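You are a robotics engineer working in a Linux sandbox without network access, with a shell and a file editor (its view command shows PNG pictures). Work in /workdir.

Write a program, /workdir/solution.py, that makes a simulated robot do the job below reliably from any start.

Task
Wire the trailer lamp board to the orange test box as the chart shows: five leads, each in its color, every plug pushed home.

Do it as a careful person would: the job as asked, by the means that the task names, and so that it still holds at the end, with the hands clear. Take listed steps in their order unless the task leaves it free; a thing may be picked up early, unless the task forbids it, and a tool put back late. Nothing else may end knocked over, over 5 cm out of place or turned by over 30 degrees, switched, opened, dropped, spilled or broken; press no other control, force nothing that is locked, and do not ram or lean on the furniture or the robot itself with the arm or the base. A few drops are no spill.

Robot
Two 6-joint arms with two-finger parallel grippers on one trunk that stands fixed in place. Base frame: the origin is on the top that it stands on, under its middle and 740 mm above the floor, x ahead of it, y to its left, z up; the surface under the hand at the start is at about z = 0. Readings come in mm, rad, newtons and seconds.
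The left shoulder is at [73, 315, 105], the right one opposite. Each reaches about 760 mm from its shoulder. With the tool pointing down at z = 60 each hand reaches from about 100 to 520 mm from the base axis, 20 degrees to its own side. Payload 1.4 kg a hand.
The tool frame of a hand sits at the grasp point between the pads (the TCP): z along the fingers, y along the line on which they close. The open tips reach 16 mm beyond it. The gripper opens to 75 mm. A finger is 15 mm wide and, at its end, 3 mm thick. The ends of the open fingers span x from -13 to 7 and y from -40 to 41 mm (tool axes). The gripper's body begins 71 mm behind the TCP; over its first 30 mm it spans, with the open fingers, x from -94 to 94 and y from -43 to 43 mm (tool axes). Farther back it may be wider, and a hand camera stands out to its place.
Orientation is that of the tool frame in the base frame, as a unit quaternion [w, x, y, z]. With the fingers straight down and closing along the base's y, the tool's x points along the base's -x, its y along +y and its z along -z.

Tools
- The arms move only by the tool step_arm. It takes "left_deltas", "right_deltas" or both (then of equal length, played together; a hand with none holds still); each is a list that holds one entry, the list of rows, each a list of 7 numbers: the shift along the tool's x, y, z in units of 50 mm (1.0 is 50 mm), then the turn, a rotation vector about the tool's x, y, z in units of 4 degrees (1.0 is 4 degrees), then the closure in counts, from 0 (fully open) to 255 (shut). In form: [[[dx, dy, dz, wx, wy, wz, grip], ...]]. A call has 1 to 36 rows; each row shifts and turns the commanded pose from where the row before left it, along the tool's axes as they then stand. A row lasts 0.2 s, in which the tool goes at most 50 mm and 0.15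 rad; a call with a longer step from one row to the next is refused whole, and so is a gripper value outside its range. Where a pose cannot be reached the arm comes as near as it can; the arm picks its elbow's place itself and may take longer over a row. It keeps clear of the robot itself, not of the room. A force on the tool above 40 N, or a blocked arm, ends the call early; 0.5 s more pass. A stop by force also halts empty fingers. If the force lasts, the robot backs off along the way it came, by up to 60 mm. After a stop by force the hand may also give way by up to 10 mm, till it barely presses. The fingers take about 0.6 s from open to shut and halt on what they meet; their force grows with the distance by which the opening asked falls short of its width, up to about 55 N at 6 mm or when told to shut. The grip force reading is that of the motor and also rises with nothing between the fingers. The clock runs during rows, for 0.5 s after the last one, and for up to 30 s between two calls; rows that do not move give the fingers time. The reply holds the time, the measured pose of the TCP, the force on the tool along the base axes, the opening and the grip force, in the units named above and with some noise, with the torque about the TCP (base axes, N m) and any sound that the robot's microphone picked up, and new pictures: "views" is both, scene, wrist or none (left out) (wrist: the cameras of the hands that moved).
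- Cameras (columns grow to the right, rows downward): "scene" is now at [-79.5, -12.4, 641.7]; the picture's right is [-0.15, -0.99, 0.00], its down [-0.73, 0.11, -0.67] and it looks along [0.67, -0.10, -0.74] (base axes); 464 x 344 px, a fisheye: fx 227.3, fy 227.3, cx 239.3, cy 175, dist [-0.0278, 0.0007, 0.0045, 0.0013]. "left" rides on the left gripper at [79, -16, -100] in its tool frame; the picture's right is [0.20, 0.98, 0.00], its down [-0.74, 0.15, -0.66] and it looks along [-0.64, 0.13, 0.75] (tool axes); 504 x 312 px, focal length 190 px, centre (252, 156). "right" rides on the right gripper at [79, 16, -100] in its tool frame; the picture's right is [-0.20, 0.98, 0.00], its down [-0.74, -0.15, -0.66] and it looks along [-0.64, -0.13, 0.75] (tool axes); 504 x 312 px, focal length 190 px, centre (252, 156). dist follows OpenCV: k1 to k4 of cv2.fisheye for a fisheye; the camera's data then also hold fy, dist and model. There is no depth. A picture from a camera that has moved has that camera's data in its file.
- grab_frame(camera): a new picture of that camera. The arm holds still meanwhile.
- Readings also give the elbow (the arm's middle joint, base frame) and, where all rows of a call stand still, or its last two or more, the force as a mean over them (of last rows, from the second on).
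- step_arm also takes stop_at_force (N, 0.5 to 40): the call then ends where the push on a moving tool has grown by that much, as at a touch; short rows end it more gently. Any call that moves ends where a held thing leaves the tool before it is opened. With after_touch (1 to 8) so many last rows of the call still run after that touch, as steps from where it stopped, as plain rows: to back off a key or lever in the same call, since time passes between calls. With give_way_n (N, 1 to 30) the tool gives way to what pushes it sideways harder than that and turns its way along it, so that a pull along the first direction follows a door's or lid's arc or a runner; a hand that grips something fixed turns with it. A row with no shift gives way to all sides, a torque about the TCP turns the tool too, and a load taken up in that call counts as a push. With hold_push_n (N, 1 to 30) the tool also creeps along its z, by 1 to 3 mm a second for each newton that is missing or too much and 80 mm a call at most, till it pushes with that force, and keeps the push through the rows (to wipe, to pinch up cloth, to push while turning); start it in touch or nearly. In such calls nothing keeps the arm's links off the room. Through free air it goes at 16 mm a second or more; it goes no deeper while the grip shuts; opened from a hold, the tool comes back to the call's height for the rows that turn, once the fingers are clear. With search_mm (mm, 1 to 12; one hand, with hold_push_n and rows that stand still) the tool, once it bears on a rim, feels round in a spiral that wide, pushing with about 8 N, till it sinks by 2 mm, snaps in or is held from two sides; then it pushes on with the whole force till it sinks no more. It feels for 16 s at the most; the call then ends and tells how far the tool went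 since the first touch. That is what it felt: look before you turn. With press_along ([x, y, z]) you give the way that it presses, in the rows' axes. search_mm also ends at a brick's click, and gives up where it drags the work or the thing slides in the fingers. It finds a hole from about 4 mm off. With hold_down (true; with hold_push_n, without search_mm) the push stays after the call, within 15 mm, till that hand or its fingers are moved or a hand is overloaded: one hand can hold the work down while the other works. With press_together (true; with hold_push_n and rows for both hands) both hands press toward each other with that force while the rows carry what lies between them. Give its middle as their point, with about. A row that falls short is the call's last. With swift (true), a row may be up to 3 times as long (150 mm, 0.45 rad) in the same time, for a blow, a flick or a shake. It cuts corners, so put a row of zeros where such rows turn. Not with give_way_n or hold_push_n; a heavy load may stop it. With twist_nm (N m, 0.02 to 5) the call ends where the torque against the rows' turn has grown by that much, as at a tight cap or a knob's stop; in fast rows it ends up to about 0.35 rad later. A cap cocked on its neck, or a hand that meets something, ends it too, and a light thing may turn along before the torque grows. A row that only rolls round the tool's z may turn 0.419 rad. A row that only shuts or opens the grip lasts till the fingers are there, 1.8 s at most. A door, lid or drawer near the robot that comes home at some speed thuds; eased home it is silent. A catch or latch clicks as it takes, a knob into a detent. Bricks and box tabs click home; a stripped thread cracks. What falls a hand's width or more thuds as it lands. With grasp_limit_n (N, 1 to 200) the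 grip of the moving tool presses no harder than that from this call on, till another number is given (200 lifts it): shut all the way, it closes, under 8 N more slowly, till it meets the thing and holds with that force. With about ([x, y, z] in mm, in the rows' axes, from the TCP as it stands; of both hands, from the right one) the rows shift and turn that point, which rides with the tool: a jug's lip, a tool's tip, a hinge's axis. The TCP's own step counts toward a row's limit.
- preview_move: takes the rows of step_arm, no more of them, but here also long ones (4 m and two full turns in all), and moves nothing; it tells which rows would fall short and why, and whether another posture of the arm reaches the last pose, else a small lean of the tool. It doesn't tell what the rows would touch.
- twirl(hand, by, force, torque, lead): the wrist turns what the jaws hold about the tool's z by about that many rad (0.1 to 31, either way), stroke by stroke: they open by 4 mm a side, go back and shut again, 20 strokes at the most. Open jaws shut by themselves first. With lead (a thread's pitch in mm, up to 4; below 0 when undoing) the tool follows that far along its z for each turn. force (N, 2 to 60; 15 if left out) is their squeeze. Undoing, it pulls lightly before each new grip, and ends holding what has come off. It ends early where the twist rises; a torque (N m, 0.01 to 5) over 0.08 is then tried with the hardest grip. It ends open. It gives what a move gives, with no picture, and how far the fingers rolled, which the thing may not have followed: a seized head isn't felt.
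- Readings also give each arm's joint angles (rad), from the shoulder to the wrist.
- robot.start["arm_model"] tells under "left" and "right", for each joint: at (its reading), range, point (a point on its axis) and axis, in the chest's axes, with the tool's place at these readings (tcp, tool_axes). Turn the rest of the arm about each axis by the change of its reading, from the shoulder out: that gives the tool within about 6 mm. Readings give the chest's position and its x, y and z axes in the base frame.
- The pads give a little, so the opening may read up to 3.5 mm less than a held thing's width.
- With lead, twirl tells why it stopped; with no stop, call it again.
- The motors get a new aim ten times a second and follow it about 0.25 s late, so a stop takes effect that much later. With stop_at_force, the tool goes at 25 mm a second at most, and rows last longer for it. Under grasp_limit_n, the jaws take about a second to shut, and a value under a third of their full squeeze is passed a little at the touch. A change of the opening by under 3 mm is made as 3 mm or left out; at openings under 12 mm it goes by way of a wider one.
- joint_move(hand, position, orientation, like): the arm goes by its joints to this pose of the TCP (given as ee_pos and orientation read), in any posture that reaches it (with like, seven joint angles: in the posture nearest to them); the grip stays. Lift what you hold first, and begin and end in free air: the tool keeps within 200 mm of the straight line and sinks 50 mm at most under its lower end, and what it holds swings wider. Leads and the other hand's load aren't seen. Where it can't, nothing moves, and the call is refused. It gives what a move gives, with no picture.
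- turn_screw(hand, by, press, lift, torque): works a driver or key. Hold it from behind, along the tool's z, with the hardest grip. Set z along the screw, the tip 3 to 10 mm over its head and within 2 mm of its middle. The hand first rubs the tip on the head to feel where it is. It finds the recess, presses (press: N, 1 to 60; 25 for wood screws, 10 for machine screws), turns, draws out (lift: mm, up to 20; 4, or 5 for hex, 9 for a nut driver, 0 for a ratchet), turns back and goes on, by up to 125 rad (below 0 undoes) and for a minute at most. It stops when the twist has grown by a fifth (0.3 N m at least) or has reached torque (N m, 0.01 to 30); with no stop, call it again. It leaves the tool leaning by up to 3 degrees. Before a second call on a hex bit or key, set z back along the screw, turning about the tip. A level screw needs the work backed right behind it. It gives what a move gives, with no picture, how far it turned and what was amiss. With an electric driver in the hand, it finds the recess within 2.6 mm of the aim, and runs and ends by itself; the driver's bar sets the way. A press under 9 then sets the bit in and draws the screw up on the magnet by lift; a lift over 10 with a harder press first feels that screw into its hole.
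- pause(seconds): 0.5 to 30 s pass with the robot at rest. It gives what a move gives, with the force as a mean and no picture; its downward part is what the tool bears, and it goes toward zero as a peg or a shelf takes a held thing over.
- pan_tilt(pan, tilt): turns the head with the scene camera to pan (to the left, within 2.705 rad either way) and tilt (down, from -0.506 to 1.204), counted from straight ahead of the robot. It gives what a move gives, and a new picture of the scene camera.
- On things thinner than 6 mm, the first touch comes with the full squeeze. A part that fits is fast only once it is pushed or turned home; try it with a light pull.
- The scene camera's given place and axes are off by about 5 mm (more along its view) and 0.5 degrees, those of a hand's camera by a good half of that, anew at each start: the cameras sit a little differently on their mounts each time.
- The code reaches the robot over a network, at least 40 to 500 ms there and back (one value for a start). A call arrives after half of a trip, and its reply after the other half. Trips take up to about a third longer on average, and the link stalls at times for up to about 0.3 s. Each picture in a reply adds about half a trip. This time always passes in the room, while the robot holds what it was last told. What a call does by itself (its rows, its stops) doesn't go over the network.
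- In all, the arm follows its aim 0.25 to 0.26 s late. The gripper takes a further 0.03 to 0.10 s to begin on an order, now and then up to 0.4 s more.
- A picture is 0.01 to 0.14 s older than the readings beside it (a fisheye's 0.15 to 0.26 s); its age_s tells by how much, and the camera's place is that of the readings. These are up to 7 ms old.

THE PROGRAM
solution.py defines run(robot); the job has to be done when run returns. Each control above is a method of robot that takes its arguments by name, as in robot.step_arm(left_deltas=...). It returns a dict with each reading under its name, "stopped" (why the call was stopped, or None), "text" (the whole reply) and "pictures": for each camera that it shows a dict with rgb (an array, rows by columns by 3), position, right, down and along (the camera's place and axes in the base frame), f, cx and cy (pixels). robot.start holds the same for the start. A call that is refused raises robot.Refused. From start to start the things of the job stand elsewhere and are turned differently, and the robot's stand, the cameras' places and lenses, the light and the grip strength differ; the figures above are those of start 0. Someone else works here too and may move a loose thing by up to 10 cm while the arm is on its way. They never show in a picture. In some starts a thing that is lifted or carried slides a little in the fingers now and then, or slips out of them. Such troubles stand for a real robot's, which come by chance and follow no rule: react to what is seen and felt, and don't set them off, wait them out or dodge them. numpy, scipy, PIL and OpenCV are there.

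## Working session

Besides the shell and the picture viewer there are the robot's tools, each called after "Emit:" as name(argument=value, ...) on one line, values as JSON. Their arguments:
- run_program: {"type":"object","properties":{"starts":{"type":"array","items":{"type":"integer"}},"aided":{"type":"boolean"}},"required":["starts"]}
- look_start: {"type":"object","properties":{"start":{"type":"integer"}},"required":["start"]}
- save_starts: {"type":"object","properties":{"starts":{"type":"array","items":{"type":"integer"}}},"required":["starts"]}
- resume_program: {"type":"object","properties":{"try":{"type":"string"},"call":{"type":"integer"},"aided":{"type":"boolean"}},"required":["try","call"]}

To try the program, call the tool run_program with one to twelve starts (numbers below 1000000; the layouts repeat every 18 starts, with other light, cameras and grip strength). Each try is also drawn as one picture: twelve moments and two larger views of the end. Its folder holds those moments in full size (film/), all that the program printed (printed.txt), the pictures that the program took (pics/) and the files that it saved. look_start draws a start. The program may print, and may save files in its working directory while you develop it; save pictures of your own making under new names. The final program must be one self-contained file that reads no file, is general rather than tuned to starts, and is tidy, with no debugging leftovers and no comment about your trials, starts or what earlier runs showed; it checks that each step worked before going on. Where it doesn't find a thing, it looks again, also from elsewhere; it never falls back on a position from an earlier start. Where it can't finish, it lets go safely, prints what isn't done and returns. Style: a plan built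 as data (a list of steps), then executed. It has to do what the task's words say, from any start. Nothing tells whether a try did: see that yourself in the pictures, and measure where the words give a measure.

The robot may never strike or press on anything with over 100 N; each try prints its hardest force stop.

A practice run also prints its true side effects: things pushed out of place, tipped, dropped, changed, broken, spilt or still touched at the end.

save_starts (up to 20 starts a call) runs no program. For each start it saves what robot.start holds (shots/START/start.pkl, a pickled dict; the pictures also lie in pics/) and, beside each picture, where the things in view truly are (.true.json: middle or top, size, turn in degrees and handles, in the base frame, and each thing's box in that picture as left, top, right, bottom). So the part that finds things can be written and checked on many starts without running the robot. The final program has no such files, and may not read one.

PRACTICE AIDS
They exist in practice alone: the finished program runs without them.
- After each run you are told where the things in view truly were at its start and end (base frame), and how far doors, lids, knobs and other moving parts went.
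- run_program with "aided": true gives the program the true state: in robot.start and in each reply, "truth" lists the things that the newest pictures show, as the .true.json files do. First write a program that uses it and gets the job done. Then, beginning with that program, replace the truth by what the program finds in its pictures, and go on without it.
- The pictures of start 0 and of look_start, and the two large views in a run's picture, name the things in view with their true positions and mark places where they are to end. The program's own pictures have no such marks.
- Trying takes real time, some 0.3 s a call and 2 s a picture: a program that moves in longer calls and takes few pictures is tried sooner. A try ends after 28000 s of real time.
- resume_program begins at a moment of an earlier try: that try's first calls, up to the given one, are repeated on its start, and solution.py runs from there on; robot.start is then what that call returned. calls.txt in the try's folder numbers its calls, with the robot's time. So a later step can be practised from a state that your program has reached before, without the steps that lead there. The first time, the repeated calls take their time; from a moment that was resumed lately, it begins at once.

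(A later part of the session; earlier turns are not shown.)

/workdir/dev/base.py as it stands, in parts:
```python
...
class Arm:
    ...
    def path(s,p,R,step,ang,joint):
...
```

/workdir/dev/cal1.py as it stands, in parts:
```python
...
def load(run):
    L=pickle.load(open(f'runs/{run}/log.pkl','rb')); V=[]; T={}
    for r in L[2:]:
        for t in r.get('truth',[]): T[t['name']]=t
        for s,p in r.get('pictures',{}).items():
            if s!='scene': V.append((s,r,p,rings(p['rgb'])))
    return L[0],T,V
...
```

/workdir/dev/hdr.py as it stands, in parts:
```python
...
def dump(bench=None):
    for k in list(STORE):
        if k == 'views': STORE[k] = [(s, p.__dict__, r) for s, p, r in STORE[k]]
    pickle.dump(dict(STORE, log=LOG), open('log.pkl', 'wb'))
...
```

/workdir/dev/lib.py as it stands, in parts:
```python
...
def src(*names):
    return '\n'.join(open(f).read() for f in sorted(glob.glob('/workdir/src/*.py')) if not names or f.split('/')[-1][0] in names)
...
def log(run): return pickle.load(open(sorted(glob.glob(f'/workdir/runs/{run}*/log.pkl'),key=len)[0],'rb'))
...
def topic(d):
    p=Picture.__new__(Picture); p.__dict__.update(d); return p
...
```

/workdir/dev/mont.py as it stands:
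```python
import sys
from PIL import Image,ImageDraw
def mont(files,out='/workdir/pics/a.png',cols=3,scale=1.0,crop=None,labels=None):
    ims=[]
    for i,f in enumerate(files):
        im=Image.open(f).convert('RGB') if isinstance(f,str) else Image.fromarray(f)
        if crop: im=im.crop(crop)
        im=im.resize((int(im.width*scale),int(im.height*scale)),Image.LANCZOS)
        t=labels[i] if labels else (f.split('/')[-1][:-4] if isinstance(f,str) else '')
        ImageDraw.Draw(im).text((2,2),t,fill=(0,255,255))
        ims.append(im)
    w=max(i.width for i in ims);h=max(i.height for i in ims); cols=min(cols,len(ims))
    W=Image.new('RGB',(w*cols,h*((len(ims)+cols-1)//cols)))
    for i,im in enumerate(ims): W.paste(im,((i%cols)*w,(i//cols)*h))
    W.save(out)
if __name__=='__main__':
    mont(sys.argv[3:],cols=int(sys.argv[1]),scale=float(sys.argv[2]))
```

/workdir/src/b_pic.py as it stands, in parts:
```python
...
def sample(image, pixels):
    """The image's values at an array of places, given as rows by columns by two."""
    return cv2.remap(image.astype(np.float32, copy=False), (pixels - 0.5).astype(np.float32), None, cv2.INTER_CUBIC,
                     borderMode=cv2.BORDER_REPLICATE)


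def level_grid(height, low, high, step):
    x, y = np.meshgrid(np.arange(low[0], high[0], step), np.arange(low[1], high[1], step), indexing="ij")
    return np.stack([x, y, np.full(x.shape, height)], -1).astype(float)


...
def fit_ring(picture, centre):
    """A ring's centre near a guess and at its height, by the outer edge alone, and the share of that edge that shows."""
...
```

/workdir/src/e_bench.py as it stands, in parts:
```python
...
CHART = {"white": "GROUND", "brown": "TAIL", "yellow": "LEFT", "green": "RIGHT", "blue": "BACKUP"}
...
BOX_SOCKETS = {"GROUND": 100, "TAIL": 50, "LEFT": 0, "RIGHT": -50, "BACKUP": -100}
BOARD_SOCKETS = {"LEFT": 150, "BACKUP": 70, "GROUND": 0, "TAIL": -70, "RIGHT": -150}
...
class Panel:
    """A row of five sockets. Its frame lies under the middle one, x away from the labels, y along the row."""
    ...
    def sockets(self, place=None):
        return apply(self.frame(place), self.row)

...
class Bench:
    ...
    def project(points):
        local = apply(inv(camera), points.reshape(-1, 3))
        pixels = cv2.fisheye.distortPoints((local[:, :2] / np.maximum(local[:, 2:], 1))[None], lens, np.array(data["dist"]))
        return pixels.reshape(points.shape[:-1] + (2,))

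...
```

```bash
cd /workdir; cat src/c_plug.py src/f_grasp.py; cat dev/mv.py dev/lib.py dev/o.sh
```

```text
# ---------------------------------------------------------------- plugs
# A plug's frame lies in the middle of the sleeve's front face, with z along the pin.

SLEEVE, RADIUS, PIN = 28.0, 6.5, 14.0
TAIL, CORD = np.array([0.0, 0.0, -38.0]), 330.0

# Log ratios red/green and blue/green against the bare table's, from the full colour to that with gloss or glare on it;
# how far each ratio may be off, the least brightness, and how sharply such a plug stands out from the table.
COLOURS = {
    "white": ((-0.18, 0.22), (-0.23, 0.27), (0.085, 0.12), 110, 1.8),
    "brown": ((0.30, -0.12), (0.15, 0.09), (0.10, 0.12), 45, 0.85),
    "yellow": ((0.02, -1.40), (-0.12, -0.62), (0.14, 0.24), 70, 1.4),
    "green": ((-1.05, -0.40), (-0.70, -0.20), (0.38, 0.32), 35, 1.15),
    "blue": ((-0.75, 0.98), (-0.55, 0.78), (0.36, 0.36), 45, 1.3),
}


def chroma(rgb):
    logs = np.log(np.maximum(rgb, 0, dtype=np.float32) + 4)
    return logs[..., [0, 2]] - logs[..., [1]]


def likeness(rgb, colour, table):
    """How much each pixel looks like a lead of this colour, from 0 to 1."""
    full, pale, spread, least, _ = COLOURS[colour]
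    smooth = cv2.GaussianBlur(rgb.astype(np.float32), (0, 0), 0.6)
    off, span = (chroma(smooth) - table - full) / spread, np.subtract(pale, full) / spread
    off = size(off - np.clip(off @ span / (span @ span), 0, 1)[..., None] * span)
    return (np.clip((smooth.max(2) - least) / 30 + 0.5, 0, 1) / (1 + off ** 4)).astype(np.float32)


def plug_edges():
    """Places on a plug's outline (along, across, toward the eye), their outward ways, weights and kinds."""
    edges = []
    for side in (1, -1):
        edges += [(along, side * RADIUS, 0, 0, side, 1.0, 0) for along in np.linspace(-25, -1.5, 10)]
        edges += [(along, side * radius, 0, 0, side, 0.5, 0) for along, radius in ((-32, 3.3), (-35, 2.9))]
        edges += [(0, side * RADIUS * np.sin(a), RADIUS * np.cos(a), 1, 0, 1.0, 1) for a in (0.3, 0.55, 0.8, 1.05)]
        edges += [(-SLEEVE, side * 6.2 * np.sin(a), 6.2 * np.cos(a), -1, 0, 1.0, 2) for a in (0.85, 1.1)]
        edges += [(along, side * 1.9, 0, 0, side, 0.8, 3) for along in (4, 6.5, 9, 11.5)]
    edges.append((PIN, 0, 0, 1, 0, 2.5, 3))
    return np.array(edges)


EDGES = plug_edges()


class PlugSight:
    """Scores poses of a plug of one colour against a picture."""

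    def __init__(self, picture, colour, table):
        self.picture, self.contrast = picture, COLOURS[colour][-1]
        rgb = picture.rgb.astype(np.float32)
        self.like = likeness(rgb, colour, table)
        metal = np.clip((rgb[..., 2] - 0.85 * np.exp(table[1] - table[0]) * rgb[..., 0] - 15) / 30, 0, 1)
        self.rgb, self.kinds = rgb, np.dstack([self.like, cv2.GaussianBlur(metal.astype(np.float32), (0, 0), 0.6)])

    def score(self, plugs, blur=1.0):
        along, across, toward, out_along, out_across, weight, kind = EDGES.T
        local = inv(self.picture.camera) @ plugs
        front, axis = local[:, None, :3, 3], local[:, None, :3, 2]
        side = unit(np.cross(axis, front))
        facing = np.sign(-(axis * front).sum(-1))
        toward = toward * np.where(kind == 2, facing, 1)
        points = front + along[:, None] * axis + across[:, None] * side + toward[..., None] * np.cross(axis, side)
        outward = out_along[:, None] * axis + out_across[:, None] * side
        pixels = self.picture.project(points, np.eye(4))
        way = self.picture.project(points + outward, np.eye(4)) - pixels
        scale = size(way)[..., None] + 1e-6
        way = blur * way / scale
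        step = size(sample(self.rgb, pixels + 0.8 * way) - sample(self.rgb, pixels - 0.8 * way))
        depth = np.where(kind[:, None] == 3, np.minimum(1.5 * scale / blur, 2.0), np.minimum(3.5 * scale / blur, 2.0))
        inner, outer = sample(self.kinds, pixels - depth * way), sample(self.kinds, pixels + 2.0 * way)
        inner, outer = [np.where(kind == 3, values[..., 1], values[..., 0]) for values in (inner, outer)]
        belongs = inner * (1 - np.where(kind == 1, 0.3, 0.9) * outer) * self.picture.holds(pixels)
        return (belongs * (0.3 + np.log1p(step / 20)) / 1.5) @ weight / weight.sum() / self.contrast

    def patch(self, plugs, along, across):
        """The likeness on a grid that lies along each plug and faces the camera."""
        local = inv(self.picture.camera) @ plugs
        front, axis = local[:, None, :3, 3], local[:, None, :3, 2]
        grid = np.array(list(product(along, across)))
        pixels = self.picture.project(front + grid[:, :1] * axis + grid[:, 1:] * unit(np.cross(axis, front)), np.eye(4))
        return (sample(self.like, pixels) * self.picture.holds(pixels)).reshape(-1, len(along), len(across))

    def credit(self, plugs):
        """How much each looks like a whole plug: solid, wider than its tail, with a cord behind it and none in front."""
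        solid = self.patch(plugs, np.linspace(-24, -7, 6), (-3.5, 0, 3.5)).mean((1, 2))
        beside = self.patch(plugs, np.linspace(-36, 6, 8), (-11, 11)).mean((1, 2))
        cord = self.patch(plugs, (-34, -39, -44, -49), np.linspace(-6, 6, 7)).max(2).mean(1)
        ahead = self.patch(plugs, (19, 22, 25, 28), np.linspace(-5, 5, 7)).max(2).mean(1)
        return np.clip(solid, 0, 1) ** 2 * (1 - beside) * (0.6 + 0.4 * cord) * (1 - 0.5 * ahead)

    def lying(self, height, allowed):
        """All plugs that lie level at a height and on allowed places, each with its score, the best first."""
        picture = self.picture
        thick = cv2.distanceTransform((self.like > 0.4).astype(np.uint8), cv2.DIST_L2, 5)
        rows, columns = np.nonzero((thick == cv2.dilate(thick, np.ones((5, 5)))) & (thick > 1.9))
        if not len(rows):
            return []
        points = picture.on_level(np.c_[columns, rows] + 0.5, height)
        radii = thick[rows, columns] * apply(inv(picture.camera), points)[:, 2] / picture.f
        heading, slide, shift = np.reshape(np.meshgrid(rad(np.arange(0, 360, 8)), np.arange(4, 25, 3), (-2, 0, 2)), (3, -1))
        ways = about(2, heading) @ about(1, np.pi / 2) @ pose(np.c_[0 * slide, shift, slide])
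        found, tried, kept = [], [], []
        for point in points[(radii > 3.3) & (radii < 13) & (size(points - picture.camera[:3, 3]) < 380) & allowed(points)]:
            if any(size(point - other) < 9 for other in tried):
                continue
            tried.append(point)
            starts = pose(point) @ ways
            scores = self.score(starts, 2.0) * self.credit(starts)
            if scores.max() > 0.17:
                plug, score = fit_plug([self], starts[scores.argmax()], (0, 2, 3, 0.12, 0, 0), pull=0.002)
                found.append((score * self.credit(plug[None])[0], plug))
        for score, plug in sorted(found, key=lambda item: -item[0]):
            if score > 0.3 and not any(overlap(plug, other) for _, other in kept):
                kept.append((score, plug))
        return kept


def fit_plug(sights, guess, spread, pull=0.01):
    """The plug's pose that suits some pictures best; spread: shifts along and turns about the guess's x, y and z."""
    def poses(x):
        return guess @ pose(x[:, :3] * spread[:3], x[:, 3:] * spread[3:])

    def score(x, blur):
        return np.mean([sight.score(poses(x), blur) for sight in sights], 0)

    x = np.zeros(6)
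    for blur, width in ((2.0, 1.0), (1.0, 0.25)):
        x, _ = maximise(lambda x: score(x, blur) - pull * size(x) ** 2, x, [width] * 6, rounds=7)
    return poses(x[None])[0], score(x[None], 1.0)[0]


def middle(plug):
    return apply(plug, [0, 0, -SLEEVE / 2])


def overlap(plug, other):
    body = [[0, 0, -6], [0, 0, -14], [0, 0, -22]]
    return size(apply(plug, body)[:, None] - apply(other, body)).min() < 9.5


# ---------------------------------------------------------------- ways to hold a plug
# A hold is the plug's pose in the tool frame; its angle is that of the pin, from the fingers' way toward the camera.

HOIST = 520.0


def finger_span(z):
    """Where a finger begins and ends along the tool's x."""
    return np.interp(z, [-38, 15.3], [-50, -5.7]), np.interp(z, [-68, -5.7, 15.3], [12, 7.3, 6.1])


def finger_rim():
    z = np.linspace(-30, 15.3, 90)
    back, front = finger_span(z)
    x = np.r_[back, np.linspace(back[-1], front[-1], 24), front]
    return np.c_[x, 0 * x, np.r_[z, [15.3] * 24, z]]


def hand_shape(opening):
    """Centres and radii of balls that follow the fingers closely, and then the rest of the hand."""
    z = 14.5 - np.cumsum([0, 3, 3.5, 4, 4.5, 5, 6, 7, 8, 9, 10, 11])
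    radius = np.interp(z, [-68, -40, -20, 0, 16], [9, 7.5, 4.5, 2.5, 1.5])
    back, front = finger_span(z)
    balls = [np.c_[x, side * (opening / 2 + radius), z, radius]
             for side in (1, -1) for x in np.linspace(back + radius, front - radius, 5)]
    balls = np.vstack(balls + [HAND_BALLS[3:]])
    return balls[:, :3], balls[:, 3]


def hold_across(angle, by_pin, depth=6.0):
    """A hold across the pin or the sleeve, the fingertips reaching so deep past the axis, and the length that is held."""
    turn, way = about(1, angle), -np.sign(np.sin(angle))
    across, _, along = apply(inv(turn), finger_rim()).T
    axis = (way * across).max() - depth
    crossing = along[np.abs(way * across - axis) < 0.6]
    if by_pin:
        front = along[np.abs(way * across - axis) < RADIUS].min() - 2.5
        return turn @ pose([way * axis, 0, front]), front + PIN - crossing.min()
    return turn @ pose([way * axis, 0, crossing.max() + 11]), min(np.ptp(crossing), SLEEVE - 11)


def hold_behind(angle):
    return pose([-1, 0, 8]) @ about(1, angle) @ pose([0, 0, 18.5])


def angle_of(hold):
    return np.arctan2(hold[0, 2], hold[2, 2])


def plan_pick(bench, hand, plug, by_pin):
    """The cost and hand pose of the best way to take a lying plug."""
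    level = pose(plug[:3, 3]) @ about(2, np.arctan2(plug[1, 2], plug[0, 2])) @ about(1, np.pi / 2)
    tilt, ways = rad(np.arange(-24, 25, 4)), []
    balls, radii = hand_shape(24)
    for angle in rad(np.r_[55:135:5, -55:-135:-5]):
        hold, length = hold_across(angle, by_pin)
        T = level @ about(2, tilt + np.pi * (angle > 0)) @ inv(hold)
        (q, room), (_, room_above) = hand.joints(T), hand.joints(raised(T, 45))
        fingers = (bench.off_panels(apply(raised(T, 4), balls)) - radii).min(1)
        forearm = size(hand.balls(q)[0][:, len(HAND_BALLS) + 1:, :2] - TRUNK).min(1) - 160
        clearance = np.minimum(bench.clearance(hand, q, 3), forearm)
        cost = (100 * short(np.minimum(room, room_above), 0.1) + short(clearance, 8) + 2 * short(clearance, 0) + 3 * short(fingers, 3)
                + 60 * short(-q[:, 2], -2.55)
                + 2 * short(length, 10) + (tilt / rad(8)) ** 2 + (np.cos(angle) / 0.5) ** 2 + 30 * by_pin * short(-np.cos(angle), -0.15))
        if bench.other(hand).kind:
            cost += 0.5 * short(bench.apart(hand, q), 25) + 6 * (angle > 0)
        ways.append((cost.min(), T[cost.argmin()]))
    return min(ways, key=lambda way: way[0])


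def clutter(bench, eyes, points):
    """How far the lines of sight through some points are from ending on bare table."""
    rays = unit(points - eyes)
    lengths = (points[:, 2:] - [0, 45, 90]) / np.maximum(-rays[:, 2:], 0.2)
    behind = points[:, None] + lengths[..., None] * rays[:, None]
    bases = np.min([size(behind[..., :2] - hand.chain.base[:2]) for hand in bench.hands], 0)
    return 20 * short(-rays[:, 2], 0.7) + 0.05 * short(np.minimum(bench.off_panels(behind), bases - 70).min(1), 45)


def plan_meeting(bench, hold, place):
    """The right hand's pose and the left hand's roll round the plug, for passing it on near a place."""
    giver, taker = bench.right, bench.left
    rolls = rad(np.arange(0, 361, 10))
    (own, own_radii), (other, other_radii) = hand_shape(14), hand_shape(34)
    margin = np.where(own_radii > 10, 8, 0)[:, None] + np.where(other_radii > 10, 8, 0)
    links = giver.hold @ about(2, rolls) @ inv(hold)
    gaps = np.min([(size(own[:, None] - apply(backed(links, distance), other)[:, None]) - own_radii[:, None] - other_radii - margin).min((1, 2))
                   for distance in (0, 15, 40)], 0)
    sleeve = apply(giver.hold, [0, 0, -18])
    rays = unit(sleeve - (backed(links, 14) @ taker.mount)[:, :3, 3])
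    in_sight = (size(np.cross(own - sleeve, rays[:, None])) - own_radii).min(1)
    roll_costs = 2 * short(gaps, 7) + 0.15 * short(in_sight, 12)

    def poses(x):
        return leaning(x[:, :3], *x[:, 3:6].T)

    def worth(x):
        given = poses(x)
        plug = given @ giver.hold
        taken = plug @ about(2, x[:, 6]) @ inv(hold)
        (q, room), (taker_q, taker_room) = giver.joints(given), taker.joints(taken)
        room = np.min([room, taker_room, giver.joints(backed(given, 45))[1], taker.joints(backed(taken, 55))[1]], 0)
        cost = (100 * short(room, 0.2) + np.interp(x[:, 6] % (2 * np.pi), rolls, roll_costs)
                + (size((plug[:, :3, 3] - place) / [70, 70, 40])) ** 2 + 2 * taken[:, 2, 1] ** 2 + 20 * short(-given[:, 2, 2], 0.45)
                + clutter(bench, (taken @ taker.mount)[:, :3, 3], plug[:, :3, 3]) + 0.3 * size((q - giver.q)[:, 3:]) ** 2
                + np.interp(bench.slack(giver, given), [-200, 80, 130, CORD], [60, 0, 0, 10]))
        best = np.argsort(cost)[:400]
        q, taker_q, total = q[best], taker_q[best], np.full(len(x), 1e4)
        total[best] = (cost[best] + short(bench.apart(taker, taker_q, q, first=len(HAND_BALLS)), 25)
                       + 0.3 * sum(short(bench.clearance(hand, angles), 50) + short(bench.over_cords(hand, angles), 20)
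                                   for hand, angles in ((giver, q), (taker, taker_q))))
        return -total

    outward = np.arctan2(*(place - giver.chain.base)[1::-1])
    x = np.r_[place, outward, 0, 0, 0] + RANDOM.uniform([-90, -60, -30, -2.2, 0, -3.2, 0], [60, 60, 30, 2.2, 1.4, 3.2, 6.3], (30000, 7))
    ways = [maximise(worth, guess, [25, 25, 15, 0.15, 0.15, 0.15, 0.15], rounds=6) for guess in x[np.argsort(-worth(x))[:4]]]
    best, score = max(ways, key=lambda way: way[1])
    given = poses(best[None])[0]; plug = given @ giver.hold; taken = plug @ about(2, best[6]) @ inv(hold)  #dev
    say('   meet', round(np.degrees(angle_of(giver.hold))), 'cost', np.round([-w[1] for w in ways], 1), plug[:3, 3].round(), 'roll', np.degrees(best[6]).round(), 'pin', plug[:3, 2], 'giver', given[:3, 2], 'taker', taken[:3, 2])  #dev
    if score < -55:
        raise Trouble("the hands can't meet with the plug held like this")
    return poses(best[None])[0], best[6]


def reaching(hand, points):
    """Joint angles that bring a hand to some points, and their room: the fingers as near to straight down as can be,
    and rolled so that the cord of a plug held from the back falls clear of them."""
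    points = np.atleast_2d(points)
    outward = np.arctan2(*(points - hand.chain.base).T[1::-1])
    q, room = hand.joints(leaning(points[:, None], outward[:, None], rad(np.arange(0, 100, 5)), rad(-70) * (hand.kind == "back")))
    room = np.minimum(room, q[..., 2] - 0.45)
    chosen = np.arange(len(points)), np.minimum(room, 0.15).argmax(1)
    return q[chosen], room[chosen]


def aloft(hand, place):
    """Joint angles with which a lead hangs free of the bench, as near over a place as the arm reaches."""
    outward = (place - hand.chain.base) * [1, 1, 0]
    return reaching(hand, hand.chain.base + unit(outward) * np.clip(size(outward), 300, 480) + HOIST * UP)[0][0]


def bench_spots(bench):
    spots = level_grid(RADIUS, (-10, -700), (600, 900), 35).reshape(-1, 3)
    reach = np.min([size(spots - hand.chain.base) for hand in bench.hands], 0)
    for panel in bench.panels:
        spots[panel.under(spots), 2] += panel.height
    return spots[(reach > 110) & (reach < 590) & (bench.off_panels(spots) > 5) & (bench.on_table(spots) > 0)]


def bare(bench, points):
    """Distance of points on the table from its edges, the panels, the arms' feet and the other leads that lie about."""
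    gaps = [size((points - hand.chain.base)[..., :2]) - 80 for hand in bench.hands]
    gaps += [size(points - other - [60, 0, 0]) - 70 for other in bench.other_leads()]
    return np.min(gaps + [bench.off_panels(points), bench.on_table(points)], 0)


def open_ground(bench, hand):
    """A spot near a hand round which a lead can fall flat on the table."""
    spots = bench_spots(bench)
    room = np.minimum(bench.on_table(spots), bench.off_panels(spots))
    return spots[np.argmin(short(room, 180) + 0.2 * size((spots - hand.pose[:3, 3])[:, :2])
                           + 5 * short(90, np.abs(size(spots - hand.chain.base) - 390)))]


def plan_laying(bench, hand):
    """Where a hanging plug is let down for the right hand to take, and joint angles that swing down round that spot,
    so that the plug topples and trails, and then slacken the cord. A way that has just failed is not taken again."""
    x, y, heading, height = RANDOM.uniform([20, -450, -np.pi, 100], [480, 150, np.pi, 200], (6000, 4)).T
    spot, way = np.c_[x, y, 0 * x], about(2, heading)[:, :3, 0]
    length = 320 if hand.kind == "back" else 360
    swing = np.linspace(0, np.arccos(height / length), 7)[..., None]
    arc = spot + length * (np.sin(swing) * way + np.cos(swing) * UP)
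    path = np.concatenate([[spot + 410 * UP], arc, [arc[-1] - 50 * way]])
    (high, high_room), (far, far_room), (low, low_room) = [reaching(hand, path[n]) for n in (0, -2, -1)]
    strip = bare(bench, spot[:, None] + np.array([-40, 0, 60])[:, None] * way[:, None])
    cost = (100 * short(np.min([high_room, far_room, low_room], 0), 0.12) + 0.15 * short(strip, 110).max(1) + 0.04 * height
            + ((size(spot - bench.right.chain.base) - 330) / 50) ** 2 + (size(path[-1] - bench.box.frame()[:3, 3]) / 250) ** 2
            + 0.2 * sum(short(bench.clearance(hand, q), 35) + short(bench.over_cords(hand, q), 20) for q in (high, far, low))
            + 6 * np.exp(-(size(way - bench.last_way) / 0.5) ** 2) + RANDOM.random(len(x)))
    if hand is bench.left:
        cost += 0.1 * short(bench.apart(hand, low, reaching(bench.right, spot + 50 * UP)[0]), 100)
    best = cost.argmin()
    bench.last_way = way[best]
    say('   laying', cost.min().round(1), spot[best, :2].round(), np.degrees(heading[best]).round(), path[-1, best].round(), strip[best].min().round())  #dev
    return spot[best], reaching(hand, path[:, best])[0]


def plan_waiting(bench, poses):
    """Joint angles at which the right hand holds its end of the lead while the left hand goes through some poses."""
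    hand, tails = bench.right, apply(poses @ bench.left.hold, TAIL)
    x = RANDOM.uniform([-280, -280, 60, -0.5, 0, -2], [150, 100, 170, 0.5, 0.6, 2], (8000, 6))
    position = tails[-1] * [1, 1, 0] + x[:, :3]
    T = leaning(position, np.arctan2(*(position - hand.chain.base).T[1::-1]) + x[:, 3], x[:, 4], x[:, 5])
    q, room = hand.joints(T)
    cords = tails - apply(T @ hand.hold, TAIL)[:, None]
    cost = (100 * short(room, 0.15) + 0.3 * short(CORD - size(cords).max(1), 90) + size(q - hand.q) ** 2
            + 4 * (unit(cords[:, -1]) * (T @ hand.hold)[:, :3, 2]).sum(1) + 0.2 * short(tails[:, 1].min() - position[:, 1], 60))
    best = np.argsort(cost)[:1000]
    q = q[best]
    cost = cost[best] + 0.3 * (short(bench.clearance(hand, q), 40) + short(bench.over_cords(hand, q), 20)
                               + short(bench.apart(hand, (q + hand.q) / 2), 40)
                               + sum(short(bench.apart(hand, q, other), 55) for other in bench.left.joints(poses)[0]))
    say('   waiting', cost.min().round(1), position[best[cost.argmin()]].round(), size(cords[best[cost.argmin()]]).round())  #dev
    return q[cost.argmin()]


def upright(position, turn=0.0):
    """A plug with its pin down."""
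    return pose(position) @ about(2, turn) @ about(1, np.pi)


def plan_insertion(bench, hand, hold, socket):
    """The turn about the vertical with which a held plug is best set in a socket, and how high above it can be reached."""
    turns, heights = rad(np.arange(-180, 180, 5)), np.arange(0, 101, 20)
    T = upright(socket, turns) @ inv(hold)
    q, room = hand.joints(np.array([raised(T, height) for height in heights]))
    room = np.minimum.accumulate(room)
    sight_lines = socket + np.linspace(0.2, 0.8, 7)[:, None, None] * ((raised(T, PIN) @ hand.mount)[:, :3, 3] - socket)
    outward = np.arctan2(*(socket - hand.chain.base)[1::-1])
    cost = (100 * short(room[3], 0.2) + 10 * short(room[-1], 0.1) + 0.5 * short(bench.clearance(hand, q[0], 2), 25)
            + short(bench.off_panels(sight_lines).min(0), 9) - 2 * np.cos(turns - outward))
    best = cost.argmin()
    say('   insertion cost', cost.min().round(1), 'turn', np.degrees(turns[best]).round(), 'outward', np.degrees(outward).round(), heights[max(np.sum(room[:, best] > 0.05) - 1, 0)])  #dev
    return turns[best], heights[max(np.sum(room[:, best] > 0.05) - 1, 0)]
exec(open('/workdir/dev/lib.py').read()); exec(src())
# usage: mv.py RUN n...
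run=sys.argv[1]; L=log(run); st=sorted(int(f.split('/s')[-1][:-4]) for f in glob.glob(f'/workdir/runs/{run}/s*.pkl'))
ims=[];lab=[]
for n in map(int,sys.argv[2:]):
    name='s%d'%max(s for s in st if s<n); b=bench_of(run,name); d=pickle.load(open(f'/workdir/runs/{run}/{name}.pkl','rb'))
    for p,s in zip(b.panels,d['patterns']): p.pattern=s
    r=[r for r in L['log'][:n] if r.get('pictures')][-1]; h=b.left; h.q=jq(r,'left'); p=Picture(r['pictures']['left'],h.pose@h.mount)
    im=p.rgb.copy()
    for panel in b.panels:
        for u in p.project(panel.sockets()): cv2.circle(im,tuple(map(int,u)),7,(0,255,255),1)
        print(n,panel.name,panel.place*[1,1,57.3],list(panel.seen(p,8)),panel.moved(p),np.array(panel.stats),panel.place*[1,1,57.3])
    ims.append(im); lab.append(str(n))
mont(ims,cols=2,labels=lab,scale=1.3)
import pickle,sys,glob,json; sys.path.insert(0,'/workdir/dev')
from mont import mont
import numpy as np
np.set_printoptions(precision=2,suppress=True,linewidth=200)
def src(*names):
    return '\n'.join(open(f).read() for f in sorted(glob.glob('/workdir/src/*.py')) if not names or f.split('/')[-1][0] in names)
def start(i): return pickle.load(open(f'/workdir/shots/{i}/start.pkl','rb'))
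def log(run): return pickle.load(open(sorted(glob.glob(f'/workdir/runs/{run}*/log.pkl'),key=len)[0],'rb'))
def zoom(rgb,c,h,k,lines=(),dots=(),gamma=1):
    import cv2
    x,y=np.round(c).astype(int); M=np.array([[k,0,(h-x+.5)*k-.5],[0,k,(h-y+.5)*k-.5]],float)
    im=cv2.warpAffine(rgb,M,(int(2*h*k),int(2*h*k)),flags=cv2.INTER_CUBIC); im=(255*(im/255.)**gamma).astype(np.uint8)
    f=lambda u:np.round(((np.asarray(u)-[x-h,y-h])*k-.5)*16).astype(np.int32)
    for l in lines: cv2.polylines(im,[f(l)],False,(0,255,255),1,cv2.LINE_AA,4)
    for d,col in zip(dots,[(255,0,255),(0,255,255),(255,255,0),(255,0,0)]):
        for u in d: cv2.circle(im,tuple(map(int,f(u))),16,col,-1,cv2.LINE_AA,4)
    return im
def topic(d):
    p=Picture.__new__(Picture); p.__dict__.update(d); return p
def tplugs(truth,colour=''):
    out=[]
    for t in truth or []:
        if 'plug' in t['name'] and t['name'].startswith(colour):
            a=np.radians(t['yaw']+90); out.append((t['name'].split()[0],np.array(t['centre'],float),np.array([np.cos(a),np.sin(a),0]),t))
    return out
def plug_lines(p,P):
    l=inv(p.camera)@P; f,a=l[:3,3],l[:3,2]; s=unit(np.cross(a,f)); t=np.cross(a,s); ph=np.linspace(-np.pi/2,np.pi/2,12)[:,None]
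    arc=6.5*(np.sin(ph)*s+np.cos(ph)*t); fc=np.sign(-a@f); rear=6.5*(np.sin(ph)*s+fc*np.cos(ph)*t)
    L=[np.vstack([f+arc,(f-28*a+rear)[::-1],f+arc[:1]]),np.array([f+2*s,f+2*s+14*a,f-2*s+14*a,f-2*s])]
    return [p.project(x,np.eye(4)) for x in L]
def tablecol(pics):
    c=np.vstack([chroma(p.rgb[:100:3,::3]).reshape(-1,2) for p in pics]); return np.median(c,0)
def bench_of(run,name='cal'):
    class R:
        start=pickle.load(open(f'/workdir/shots/{int(run.split("start")[1])%18}/start.pkl','rb')) if int(run.split('start')[1])<18 else log(run)['start']; Refused=KeyError
        def joint_move(s,**k): return s.start
    b=Bench(R()); d=pickle.load(open(sorted(glob.glob(f'/workdir/runs/{run}*/{name}.pkl'),key=len)[0],'rb'))
    for h,s in zip(b.hands,d['hands']): h.__dict__.update(s)
    b.box.place,b.board.place=d['places']; b.last_seen=d['last_seen']; b.colour=d['colour']; b.plugged={(b.panels[p],i):c for p,i,c in d['plugged']}
    b.robot.pan_tilt=b.robot.pause=lambda **k:None; b.robot.grab_frame=lambda **k:dict(pictures=dict(scene=pickle.load(open(f'/workdir/pics/head{int(run.split("start")[1])%18}.pkl','rb'))))
    b.edges=d['edges'] if 'edges' in d else table_edges(*head_view(b,0)); return b
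def jq(r,side): return np.array(r[side+'_joint angles'])[Chain.JOINTS]
#!/bin/sh
# usage: o.sh RUN from to [pattern]
grep -vE "stops so far: [0-9]+, the hardest at [0-9]+ N$|heard: snap$" /workdir/runs/$1/out.txt | awk -F'[][]' -v a=${2:-0} -v b=${3:-99999} '$2>=a && $2<=b' | grep -E "${4:-.}" | sed 's/  */ /g; s/\[ /[/g; s/ \]/]/g' | cut -c1-${W:-170}
```

```bash
cd /workdir; ls runs | tail -30; grep -n "white" runs/039_start124/out.txt | head -40
```

```text
037_start42
037_start43
037_start44
037_start48
037_start49
037_start53
038_start100
038_start101
038_start102
038_start103
038_start104
038_start105
038_start106
038_start107
038_start108
038_start109
038_start110
038_start111
039_start112
039_start113
039_start114
039_start115
039_start116
039_start117
039_start118
039_start119
039_start120
039_start121
039_start124
039_start125
7:[64] survey {'white': (0.78, [286.0, 716.0]), 'yellow': (0.51, [462.0, 611.0]), 'blue': (0.65, [236.0, 601.0]), 'brown': (0.98, [449.0, -131.0]), 'green': (0.75, [281.0, -176.0])}
224:[516] STEP white (None, None, 0) take_lead 1403
229:[518] found white views 1 costs [6.7 7. ]
230:[518] pick white left sleeve [259.3 732.3   6.5] [-0.8 -0.6] angle 100.0 tilt 0.0
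239:[537] STEP white ('sleeve', None, 0) take_other_end 1452
241:[545] found white views 1 costs [2.3]
242:[545] pick white right pin [ 412.5 -208.7    6.5] [ 0.6 -0.8] angle -90.0 tilt 0.0
249:[558] STEP white ('sleeve', 'pin', 0) drop_left 1483
250:[564] STEP white (None, 'pin', 0) hand_over 1542
257:[578] STEP white ('back', None, 0) take_other_end 1576
259:[586] found white views 1 costs [4.2]
260:[586] pick white right pin [374.  -98.1   6.5] [0.9 0.3] angle -90.0 tilt 0.0
269:[603] STEP white ('back', 'pin', 0) insert 1619
289:[640] STEP white (None, 'pin', 1) hand_over 1734
296:[657] STEP white ('back', None, 1) insert 1782
```

```bash
cd /workdir; dev/o.sh 039_start124 586 720; ls runs/039_start124; cat runs/039_start124/printed.txt | head; cat dev/hi.py; cat dev/nn.py
```

```text
[586] found white views 1 costs [4.2]
[586] pick white right pin [374. -98.1 6.5] [0.9 0.3] angle -90.0 tilt 0.0
[589] seen 0.84 [0. -2. -2.1]
[591] seen 0.82 [0. -0.2 1.4]
[592] crowd [1.5 1.2 1.3 1.1] [-0. 0. 0.]
[597] settle [4. 3.7 1.3 2.1 0.9] 
[598] down rise 1.5 miss [1.2 -1. 3.7]
[600] settle [4.3 1.] 
[601] down rise 0.5 miss [1.1 -0.2 0.8]
[602] closed 1.9
[603] STEP white ('back', 'pin', 0) insert 1619
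[603] insertion cost 0.5 turn -55.0 outward 12.0 100
[603] waiting -1.1 [451. -57. 152.] [135. 232.]
[605] waiting -2.1 [365. 2. 160.] [130. 239.]
[607] waiting -2.2 [286. 109. 168.] [132. 198. 206.]
[610] socket [-0.6 -0.2] 1.0 1
[612] socket [-0.9 0.7] 1.0 0
[614] socket [-0.1 -0.6] 1.0 0
[616] settle [5.4 1.1] 
[618] sunk 2.8 aside [0. 5.] miss [1.8 -3.3] 0.97 [-0.9 -0.8 10.8]
[620] settle [2.8 0.9] 
[622] sunk 2.4 aside [0. 0.] miss [1.9 2.] 0.94 [1. 1.9 9.6]
[625] settle [3.8 1.6 0.6] 
[627] sunk 2.1 aside [0. 0.] miss [0.4 -2.4] 0.94 [-1.8 1.9 11.2]
[629] settle [3.2 0.5] 
[631] sunk 6.0 aside [0. 0.1] miss [5.7 0.6] 0.92 [0.3 -0.7 6.8]
[632] pushed 8 [0. 0.] False [-0.9 -0.6 -12.9] [-0.2 0.6 13.5]
[633] pushed 14 [0. 0.] True [-2. 0.3 -19.4] [-3.2 -0.4 21.6]
[635] eased [-0.3 -0.2 -15.9]
[638] truth []
[640] STEP white (None, 'pin', 1) hand_over 1734
[640] meet -90 cost [1.2 4.4 1.2 7.9] [226. 157. 178.] roll 97.0 pin [0.7 -0.2 -0.6] giver [-0.3 0.7 -0.6] taker [0.4 -0.5 -0.8]
[647] seen 0.51 [-0.1 0.9 3.] [0.5 1.1 0.]
[649] seen 0.44 [-0.3 0.7 2.3] [0.2 0.8 0.]
[651] settle [1.5 0.8] 
[652] closed 11.5
[655] hold left score 0.3 off [-0.5 0.1 -0.5] angle [24.9 24.9] 11.5
[657] STEP white ('back', None, 1) insert 1782
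[657] insertion cost 4.2 turn -5.0 outward -9.0 100
[660] socket [0.3 0.] 0.83 1
[662] socket [-0.3 1.] 0.83 0
[664] socket [-1. -0.8] 0.81 0
[666] settle [6.4 0.6] 
[668] sunk 1.3 aside [0. 5.] miss [2.4 -5.5] 0.67 [-0.3 -0.5 10.7]
[670] settle [5.9 1.1] 
[672] sunk 2.6 aside [0. 0.] miss [-2. 1.1] 0.64 [-0.6 1. 13.5]
[675] settle [2.1 2.1 0.9] 
[677] sunk 9.6 aside [0. -0.1] miss [2.7 6.7] 0.19 [-0.5 0.7 6.7]
[678] pushed 8 [0. 0.] False [-0.3 0.1 -13.] [-1. 0.4 17.3]
[679] pushed 14 [0. 0.] True [-1.6 0.2 -20.4] [-3.5 -0.2 22.3]
[681] eased [1. -0.1 -12.7]
[684] truth []
[686] STEP yellow (None, None, 0) take_lead 1859
[688] too awkward right pin 232.0 [446. 579. 7.] [-1. 0.1]
[688] too awkward right sleeve 221.0 [446. 579. 7.] [-1. 0.1]
[688] too awkward right pin 226.0 [449. 611. 7.] [-1. 0.1]
[688] too awkward right sleeve 223.0 [449. 611. 7.] [-1. 0.1]
[688] found yellow views 1 costs [8.1 13.1]
[688] pick yellow left sleeve [446. 578.8 6.5] [-1. 0.1] angle 100.0 tilt 0.0
[691] seen 0.79 [0. 0.6 -0.1]
[693] seen 0.56 [0. -0.6 -0.9]
[694] crowd [0.7 0.7 1.6 1.7] [-0. -0. 0.]
[695] settle [1.1] 
[696] down rise 2.4 miss [1.2 -0.8 -1.4]
[697] closed 11.5
[699] STEP yellow ('sleeve', None, 0) take_other_end 1895
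[700] laying 8.7 [390. -150.] 111.0 [292. 99. 171.] 130.0
[707] found yellow views 1 costs [1.3]
[707] pick yellow right pin [419.1 -169.5 6.5] [0.4 -0.9] angle -90.0 tilt 0.0
[710] seen 0.87 [0. -4.2 2.6]
[712] seen 0.71 [0. 0.2 -0.1]
[713] crowd [1.4 0.9 1.4 0.9] [0. 0. -0.]
[720] settle [2.7 2.4 2.4 1.6 1.2 1.2] 
cal.pkl
calls.txt
film
film.png
log.pkl
out.txt
pics
printed.txt
s100.pkl
s121.pkl
s154.pkl
s171.pkl
s2.pkl
s205.pkl
s233.pkl
s248.pkl
s267.pkl
s301.pkl
s318.pkl
s344.pkl
s363.pkl
s392.pkl
s398.pkl
s412.pkl
s442.pkl
s471.pkl
s486.pkl
s51.pkl
s516.pkl
s537.pkl
s558.pkl
s564.pkl
s578.pkl
s603.pkl
s64.pkl
s640.pkl
s657.pkl
s686.pkl
s699.pkl
s723.pkl
s729.pkl
s744.pkl
s766.pkl
s802.pkl
s817.pkl
s842.pkl
s844.pkl
s845.pkl
s87.pkl
solution.py
All five leads are wired.
import pickle,sys,glob,re
import numpy as np
for d in sorted(glob.glob(f'/workdir/runs/{sys.argv[1]}_start*')):
    txt=open(d+'/out.txt').read()
    out=[]
    for m in re.finditer(r'\[(\d+)\]\s+eased \[(.*?)\]\n(?:.*robot.*\n)*\[(\d+)\]\s+truth (.*)',txt):
        t=eval(m[4]); z=[(int(c[2]),int(k)) for c,k in t if 45<c[2]<66 and k<20]
        out.append(f"{m[1]}:{m[2].split()[-1]}:{z}".replace(' ',''))
    print(d[-7:],' '.join(out))
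import sys
exec(open('/workdir/dev/lib.py').read()); exec(src())
# usage: nn.py tag half run:first:last ...
tags=sys.argv[1].split(','); h=int(sys.argv[2]); ims=[];lab=[]
for spec in sys.argv[3:]:
    run,a,b=spec.split(':'); L=log(run+'' )
    for n in L['notes']:
        if int(a)<=n['n']<=int(b) and (tags==['all'] or n['tag'] in tags):
            p=topic(n['pic']); lines=[l for P in n['plugs'] for l in plug_lines(p,P)]
            if h==0: im=zoom(p.rgb,[252,252],252,1,lines)[:312]
            else: im=zoom(p.rgb,p.project(apply(n['plugs'][0],[0,0,-8])) if n['plugs'] else [252,156],h,120/h,lines,gamma=0.8)
            ims.append(im); lab.append(f"{run[9:]} {n['n']} {n['tag']}")
mont(ims,cols=6 if h else 3,labels=lab)
```

```bash
cd /workdir; python dev/nn.py hover,touch,after,hold 45 039_start124:650:690; python - <<'E'
exec(open('/workdir/dev/lib.py').read()); exec(src())
L=log('039_start124')
for n in range(674,686):
    r=L['log'][n]; print(n+1,r['call'],np.array(r['left_ee_pos']),np.array(r['left_ft_force']),r['left_opening'],[l for l in r['text'].split('\n') if 'heard' in l])
E
python dev/hi.py 039 | cut -c1-200
```

```text
675 step_arm [389.1 238.9  84.6] [ 1.4  0.1 -0.6] 11.5 []
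676 step_arm [388.4 238.4  72.4] [-1.1  0.   7.3] 11.5 []
677 step_arm [388.4 238.5  72.4] [-0.5  0.7  6.7] 11.5 []
678 step_arm [387.3 238.9  69.4] [-1.   0.4 17.3] 11.5 []
679 step_arm [386.9 238.2  61.9] [-3.5 -0.2 22.3] 11.5 ['heard: snap']
680 step_arm [387.4 238.3  64.8] [-2.   0.6 20.6] 11.5 []
681 step_arm [388.6 238.8  69.6] [-0.9  0.   3.5] 11.5 []
682 step_arm [383.8 239.3  66.9] [0.2 0.6 1.3] 27.5 []
683 step_arm [369.4 240.5  92.6] [-0.2  0.8 -2.4] 27.5 []
684 step_arm [369.5 240.5  92.8] [-0.2  0.7 -1.4] 27.5 []
685 step_arm [386.  237.6 167.2] [-4.1  1.2 -3.1] 27.5 []
686 step_arm [386.1 237.6 167.2] [-2.9  1.1 -2.9] 27.5 []
tart112 143:-16.4:[] 188:-16.:[] 271:-15.6:[] 325:-15.6:[] 443:-16.8:[] 513:-16.2:[] 630:-15.7:[] 672:-16.:[] 792:-16.3:[] 847:-16.2:[]
tart113 140:-16.7:[] 187:-16.:[] 267:-15.9:[] 309:-16.8:[] 426:-16.:[] 467:-17.1:[] 587:-15.8:[] 633:-16.6:[] 745:-16.1:[] 785:-17.1:[]
tart114 140:-15.9:[] 188:-15.5:[] 273:-16.7:[] 317:-14.9:[] 430:-16.3:[] 480:-15.4:[] 594:-15.9:[] 634:-17.:[] 752:-16.5:[] 819:-16.1:[]
tart115 153:-15.5:[] 204:-16.8:[] 289:-15.8:[] 356:-15.9:[] 502:-15.7:[] 547:-16.:[] 670:-16.4:[] 726:-15.6:[] 831:-16.2:[] 875:-16.3:[]
tart116 230:-16.5:[] 403:-16.:[] 473:-16.8:[] 528:-15.8:[] 640:-16.1:[] 681:-16.2:[] 800:-16.5:[] 843:-15.8:[] 959:-16.1:[] 1007:-15.5:[]
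tart117 148:-16.7:[] 193:-15.7:[] 279:-16.2:[] 327:-16.1:[] 444:-16.7:[] 492:-15.6:[] 610:-16.1:[] 1491:-15.4:[] 1580:-15.9:[] 1743:-16.5:[] 1869:-16.6:[] 2278:-16.2:[] 2679:-15.7:[] 2945:-15.8:[] 371
tart118 143:-16.3:[] 185:-16.:[] 257:-16.5:[] 305:-15.8:[] 422:-16.5:[] 468:-16.1:[] 587:-16.9:[] 641:-17.1:[] 748:-16.1:[] 804:-16.7:[]
tart119 228:-15.8:[] 280:-15.3:[] 360:-16.1:[] 413:-14.8:[] 558:-15.9:[] 602:-16.8:[] 710:-16.3:[] 760:-16.4:[] 896:-16.7:[] 941:-15.4:[]
tart120 143:-15.7:[] 192:-15.1:[] 287:-17.:[] 329:-16.2:[] 444:-16.7:[] 489:-16.4:[] 599:-16.8:[] 640:-16.4:[] 768:-16.5:[] 835:-17.1:[]
tart121 214:-16.:[] 262:-15.7:[] 341:-16.2:[] 384:-15.7:[] 499:-16.5:[] 551:-16.3:[] 711:-16.1:[] 770:-15.8:[] 887:-16.2:[] 930:-16.4:[]
tart124 149:-16.:[] 200:-16.:[] 296:-15.7:[] 339:-15.:[] 466:-16.:[] 511:-16.:[] 635:-15.9:[] 681:-12.7:[] 797:-15.9:[] 837:-16.1:[]
tart125 147:-16.3:[] 193:-16.2:[] 275:-15.7:[] 325:-16.5:[] 457:-16.:[] 510:-16.2:[] 739:-16.3:[] 808:-15.7:[] 945:-15.5:[] 990:-16.:[]
```

View /workdir/pics/a.png

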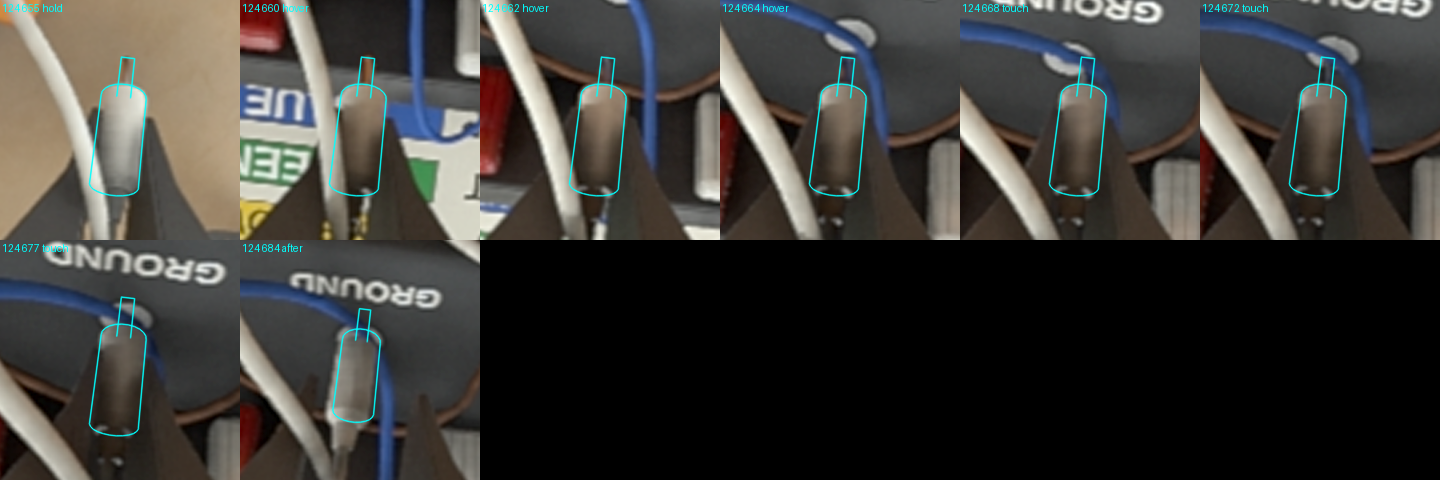

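```bash
cd /workdir; cat dev/mont.py; cat > dev/cs.py <<'E'
# collect hover pictures with their sockets
exec(open('/workdir/dev/lib.py').read()); exec(src())
import re,os
out=[]
for d in sorted(glob.glob('/workdir/runs/03[6-9]_start*')):
    run=d.split('/')[-1]
    if not os.path.exists(d+'/log.pkl'): continue
    L=pickle.load(open(d+'/log.pkl','rb')); txt=open(d+'/out.txt').read()
    steps=[(int(m[1]),m[2],m[3]) for m in re.finditer(r'\[(\d+)\] STEP (\w+) \(.*?\) (\w+)',txt)]
    eased=[(int(m[1]),float(m[2].split()[-1])) for m in re.finditer(r'\[(\d+)\]\s+eased \[(.*?)\]',txt)]
    for (n,c,a),(m,_,_) in zip(steps,steps[1:]+[(99999,0,0)]):
        if a!='insert': continue
        s=pickle.load(open(f'{d}/s{n}.pkl','rb'))
        panels=[Panel("box", True, 48.5, BOX_SOCKETS, []),Panel("board", False, 39.0, BOARD_SOCKETS,[])]
        for p,pl in zip(panels,s['places']): p.place=pl
        done={(p,i) for p,i,_ in s['plugged']}
        k,i=next((k,p.labels.index(CHART[c])) for k,p in enumerate(panels) if (k,p.labels.index(CHART[c])) not in done)
        sock=panels[k].sockets()[i]
        notes=[x for x in L.get('notes',[]) if n<x['n']<=m and x['tag'] in('hover','touch')]
        hov=[x for x in notes if x['tag']=='hover']
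        if len(hov)<3: continue
        pics=[]
        for x in hov:
            p=topic(x['pic']); cen,share=fit_ring(p,sock)
            if share>0.5: sock=cen
            pics.append((x['pic'],sock,share))
        e=[z for q,z in eased if n<q<=m]
        out.append(dict(run=run,n=n,colour=c,panel=k,index=i,pics=pics,eased=e[0] if e else None,set={c for _,_,c in s['plugged']},table=s['hands'][0]['table'],touches=len(notes)-3))
pickle.dump(out,open('/workdir/pics/hovers.pkl','wb')); print(len(out))
E
time python dev/cs.py
```

```text
import sys
from PIL import Image,ImageDraw
def mont(files,out='/workdir/pics/a.png',cols=3,scale=1.0,crop=None,labels=None):
    ims=[]
    for i,f in enumerate(files):
        im=Image.open(f).convert('RGB') if isinstance(f,str) else Image.fromarray(f)
        if crop: im=im.crop(crop)
        im=im.resize((int(im.width*scale),int(im.height*scale)),Image.LANCZOS)
        t=labels[i] if labels else (f.split('/')[-1][:-4] if isinstance(f,str) else '')
        ImageDraw.Draw(im).text((2,2),t,fill=(0,255,255))
        ims.append(im)
    w=max(i.width for i in ims);h=max(i.height for i in ims); cols=min(cols,len(ims))
    W=Image.new('RGB',(w*cols,h*((len(ims)+cols-1)//cols)))
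    for i,im in enumerate(ims): W.paste(im,((i%cols)*w,(i//cols)*h))
    W.save(out)
if __name__=='__main__':
    mont(sys.argv[3:],cols=int(sys.argv[1]),scale=float(sys.argv[2]))
385
real	0m37.473s
user	0m32.807s
sys	0m3.351s
```

```bash
cd /workdir; cat > dev/cs2.py <<'E'
exec(open('/workdir/dev/lib.py').read()); exec(src())
H=pickle.load(open('/workdir/pics/hovers.pkl','rb'))
def top(p,s,h=24,st=0.4):
    g=level_grid(s[2],s-h,s+h,st)[::-1,::-1]; return np.clip(sample(p.rgb,p.project(g)),0,255).astype(np.uint8)
for h in H:
    h['f']=min(x[2] for x in h['pics'])
H.sort(key=lambda h:h['f']-(1 if (h['eased'] or -16)>-14.7 else 0))
ims=[];lab=[]
for h in H[:36]:
    for k in (0,1,2):
        ims.append(top(topic(h['pics'][k][0]),h['pics'][k][1])); lab.append([f"{h['run'][:3]}_{h['run'][9:]} {h['n']}",f"{h['colour']} {h['eased']}",f"{h['f']:.2f} t{h['touches']}"][k])
mont(ims,cols=12,labels=lab)
E
python dev/cs2.py
```

```text
(no output)
```

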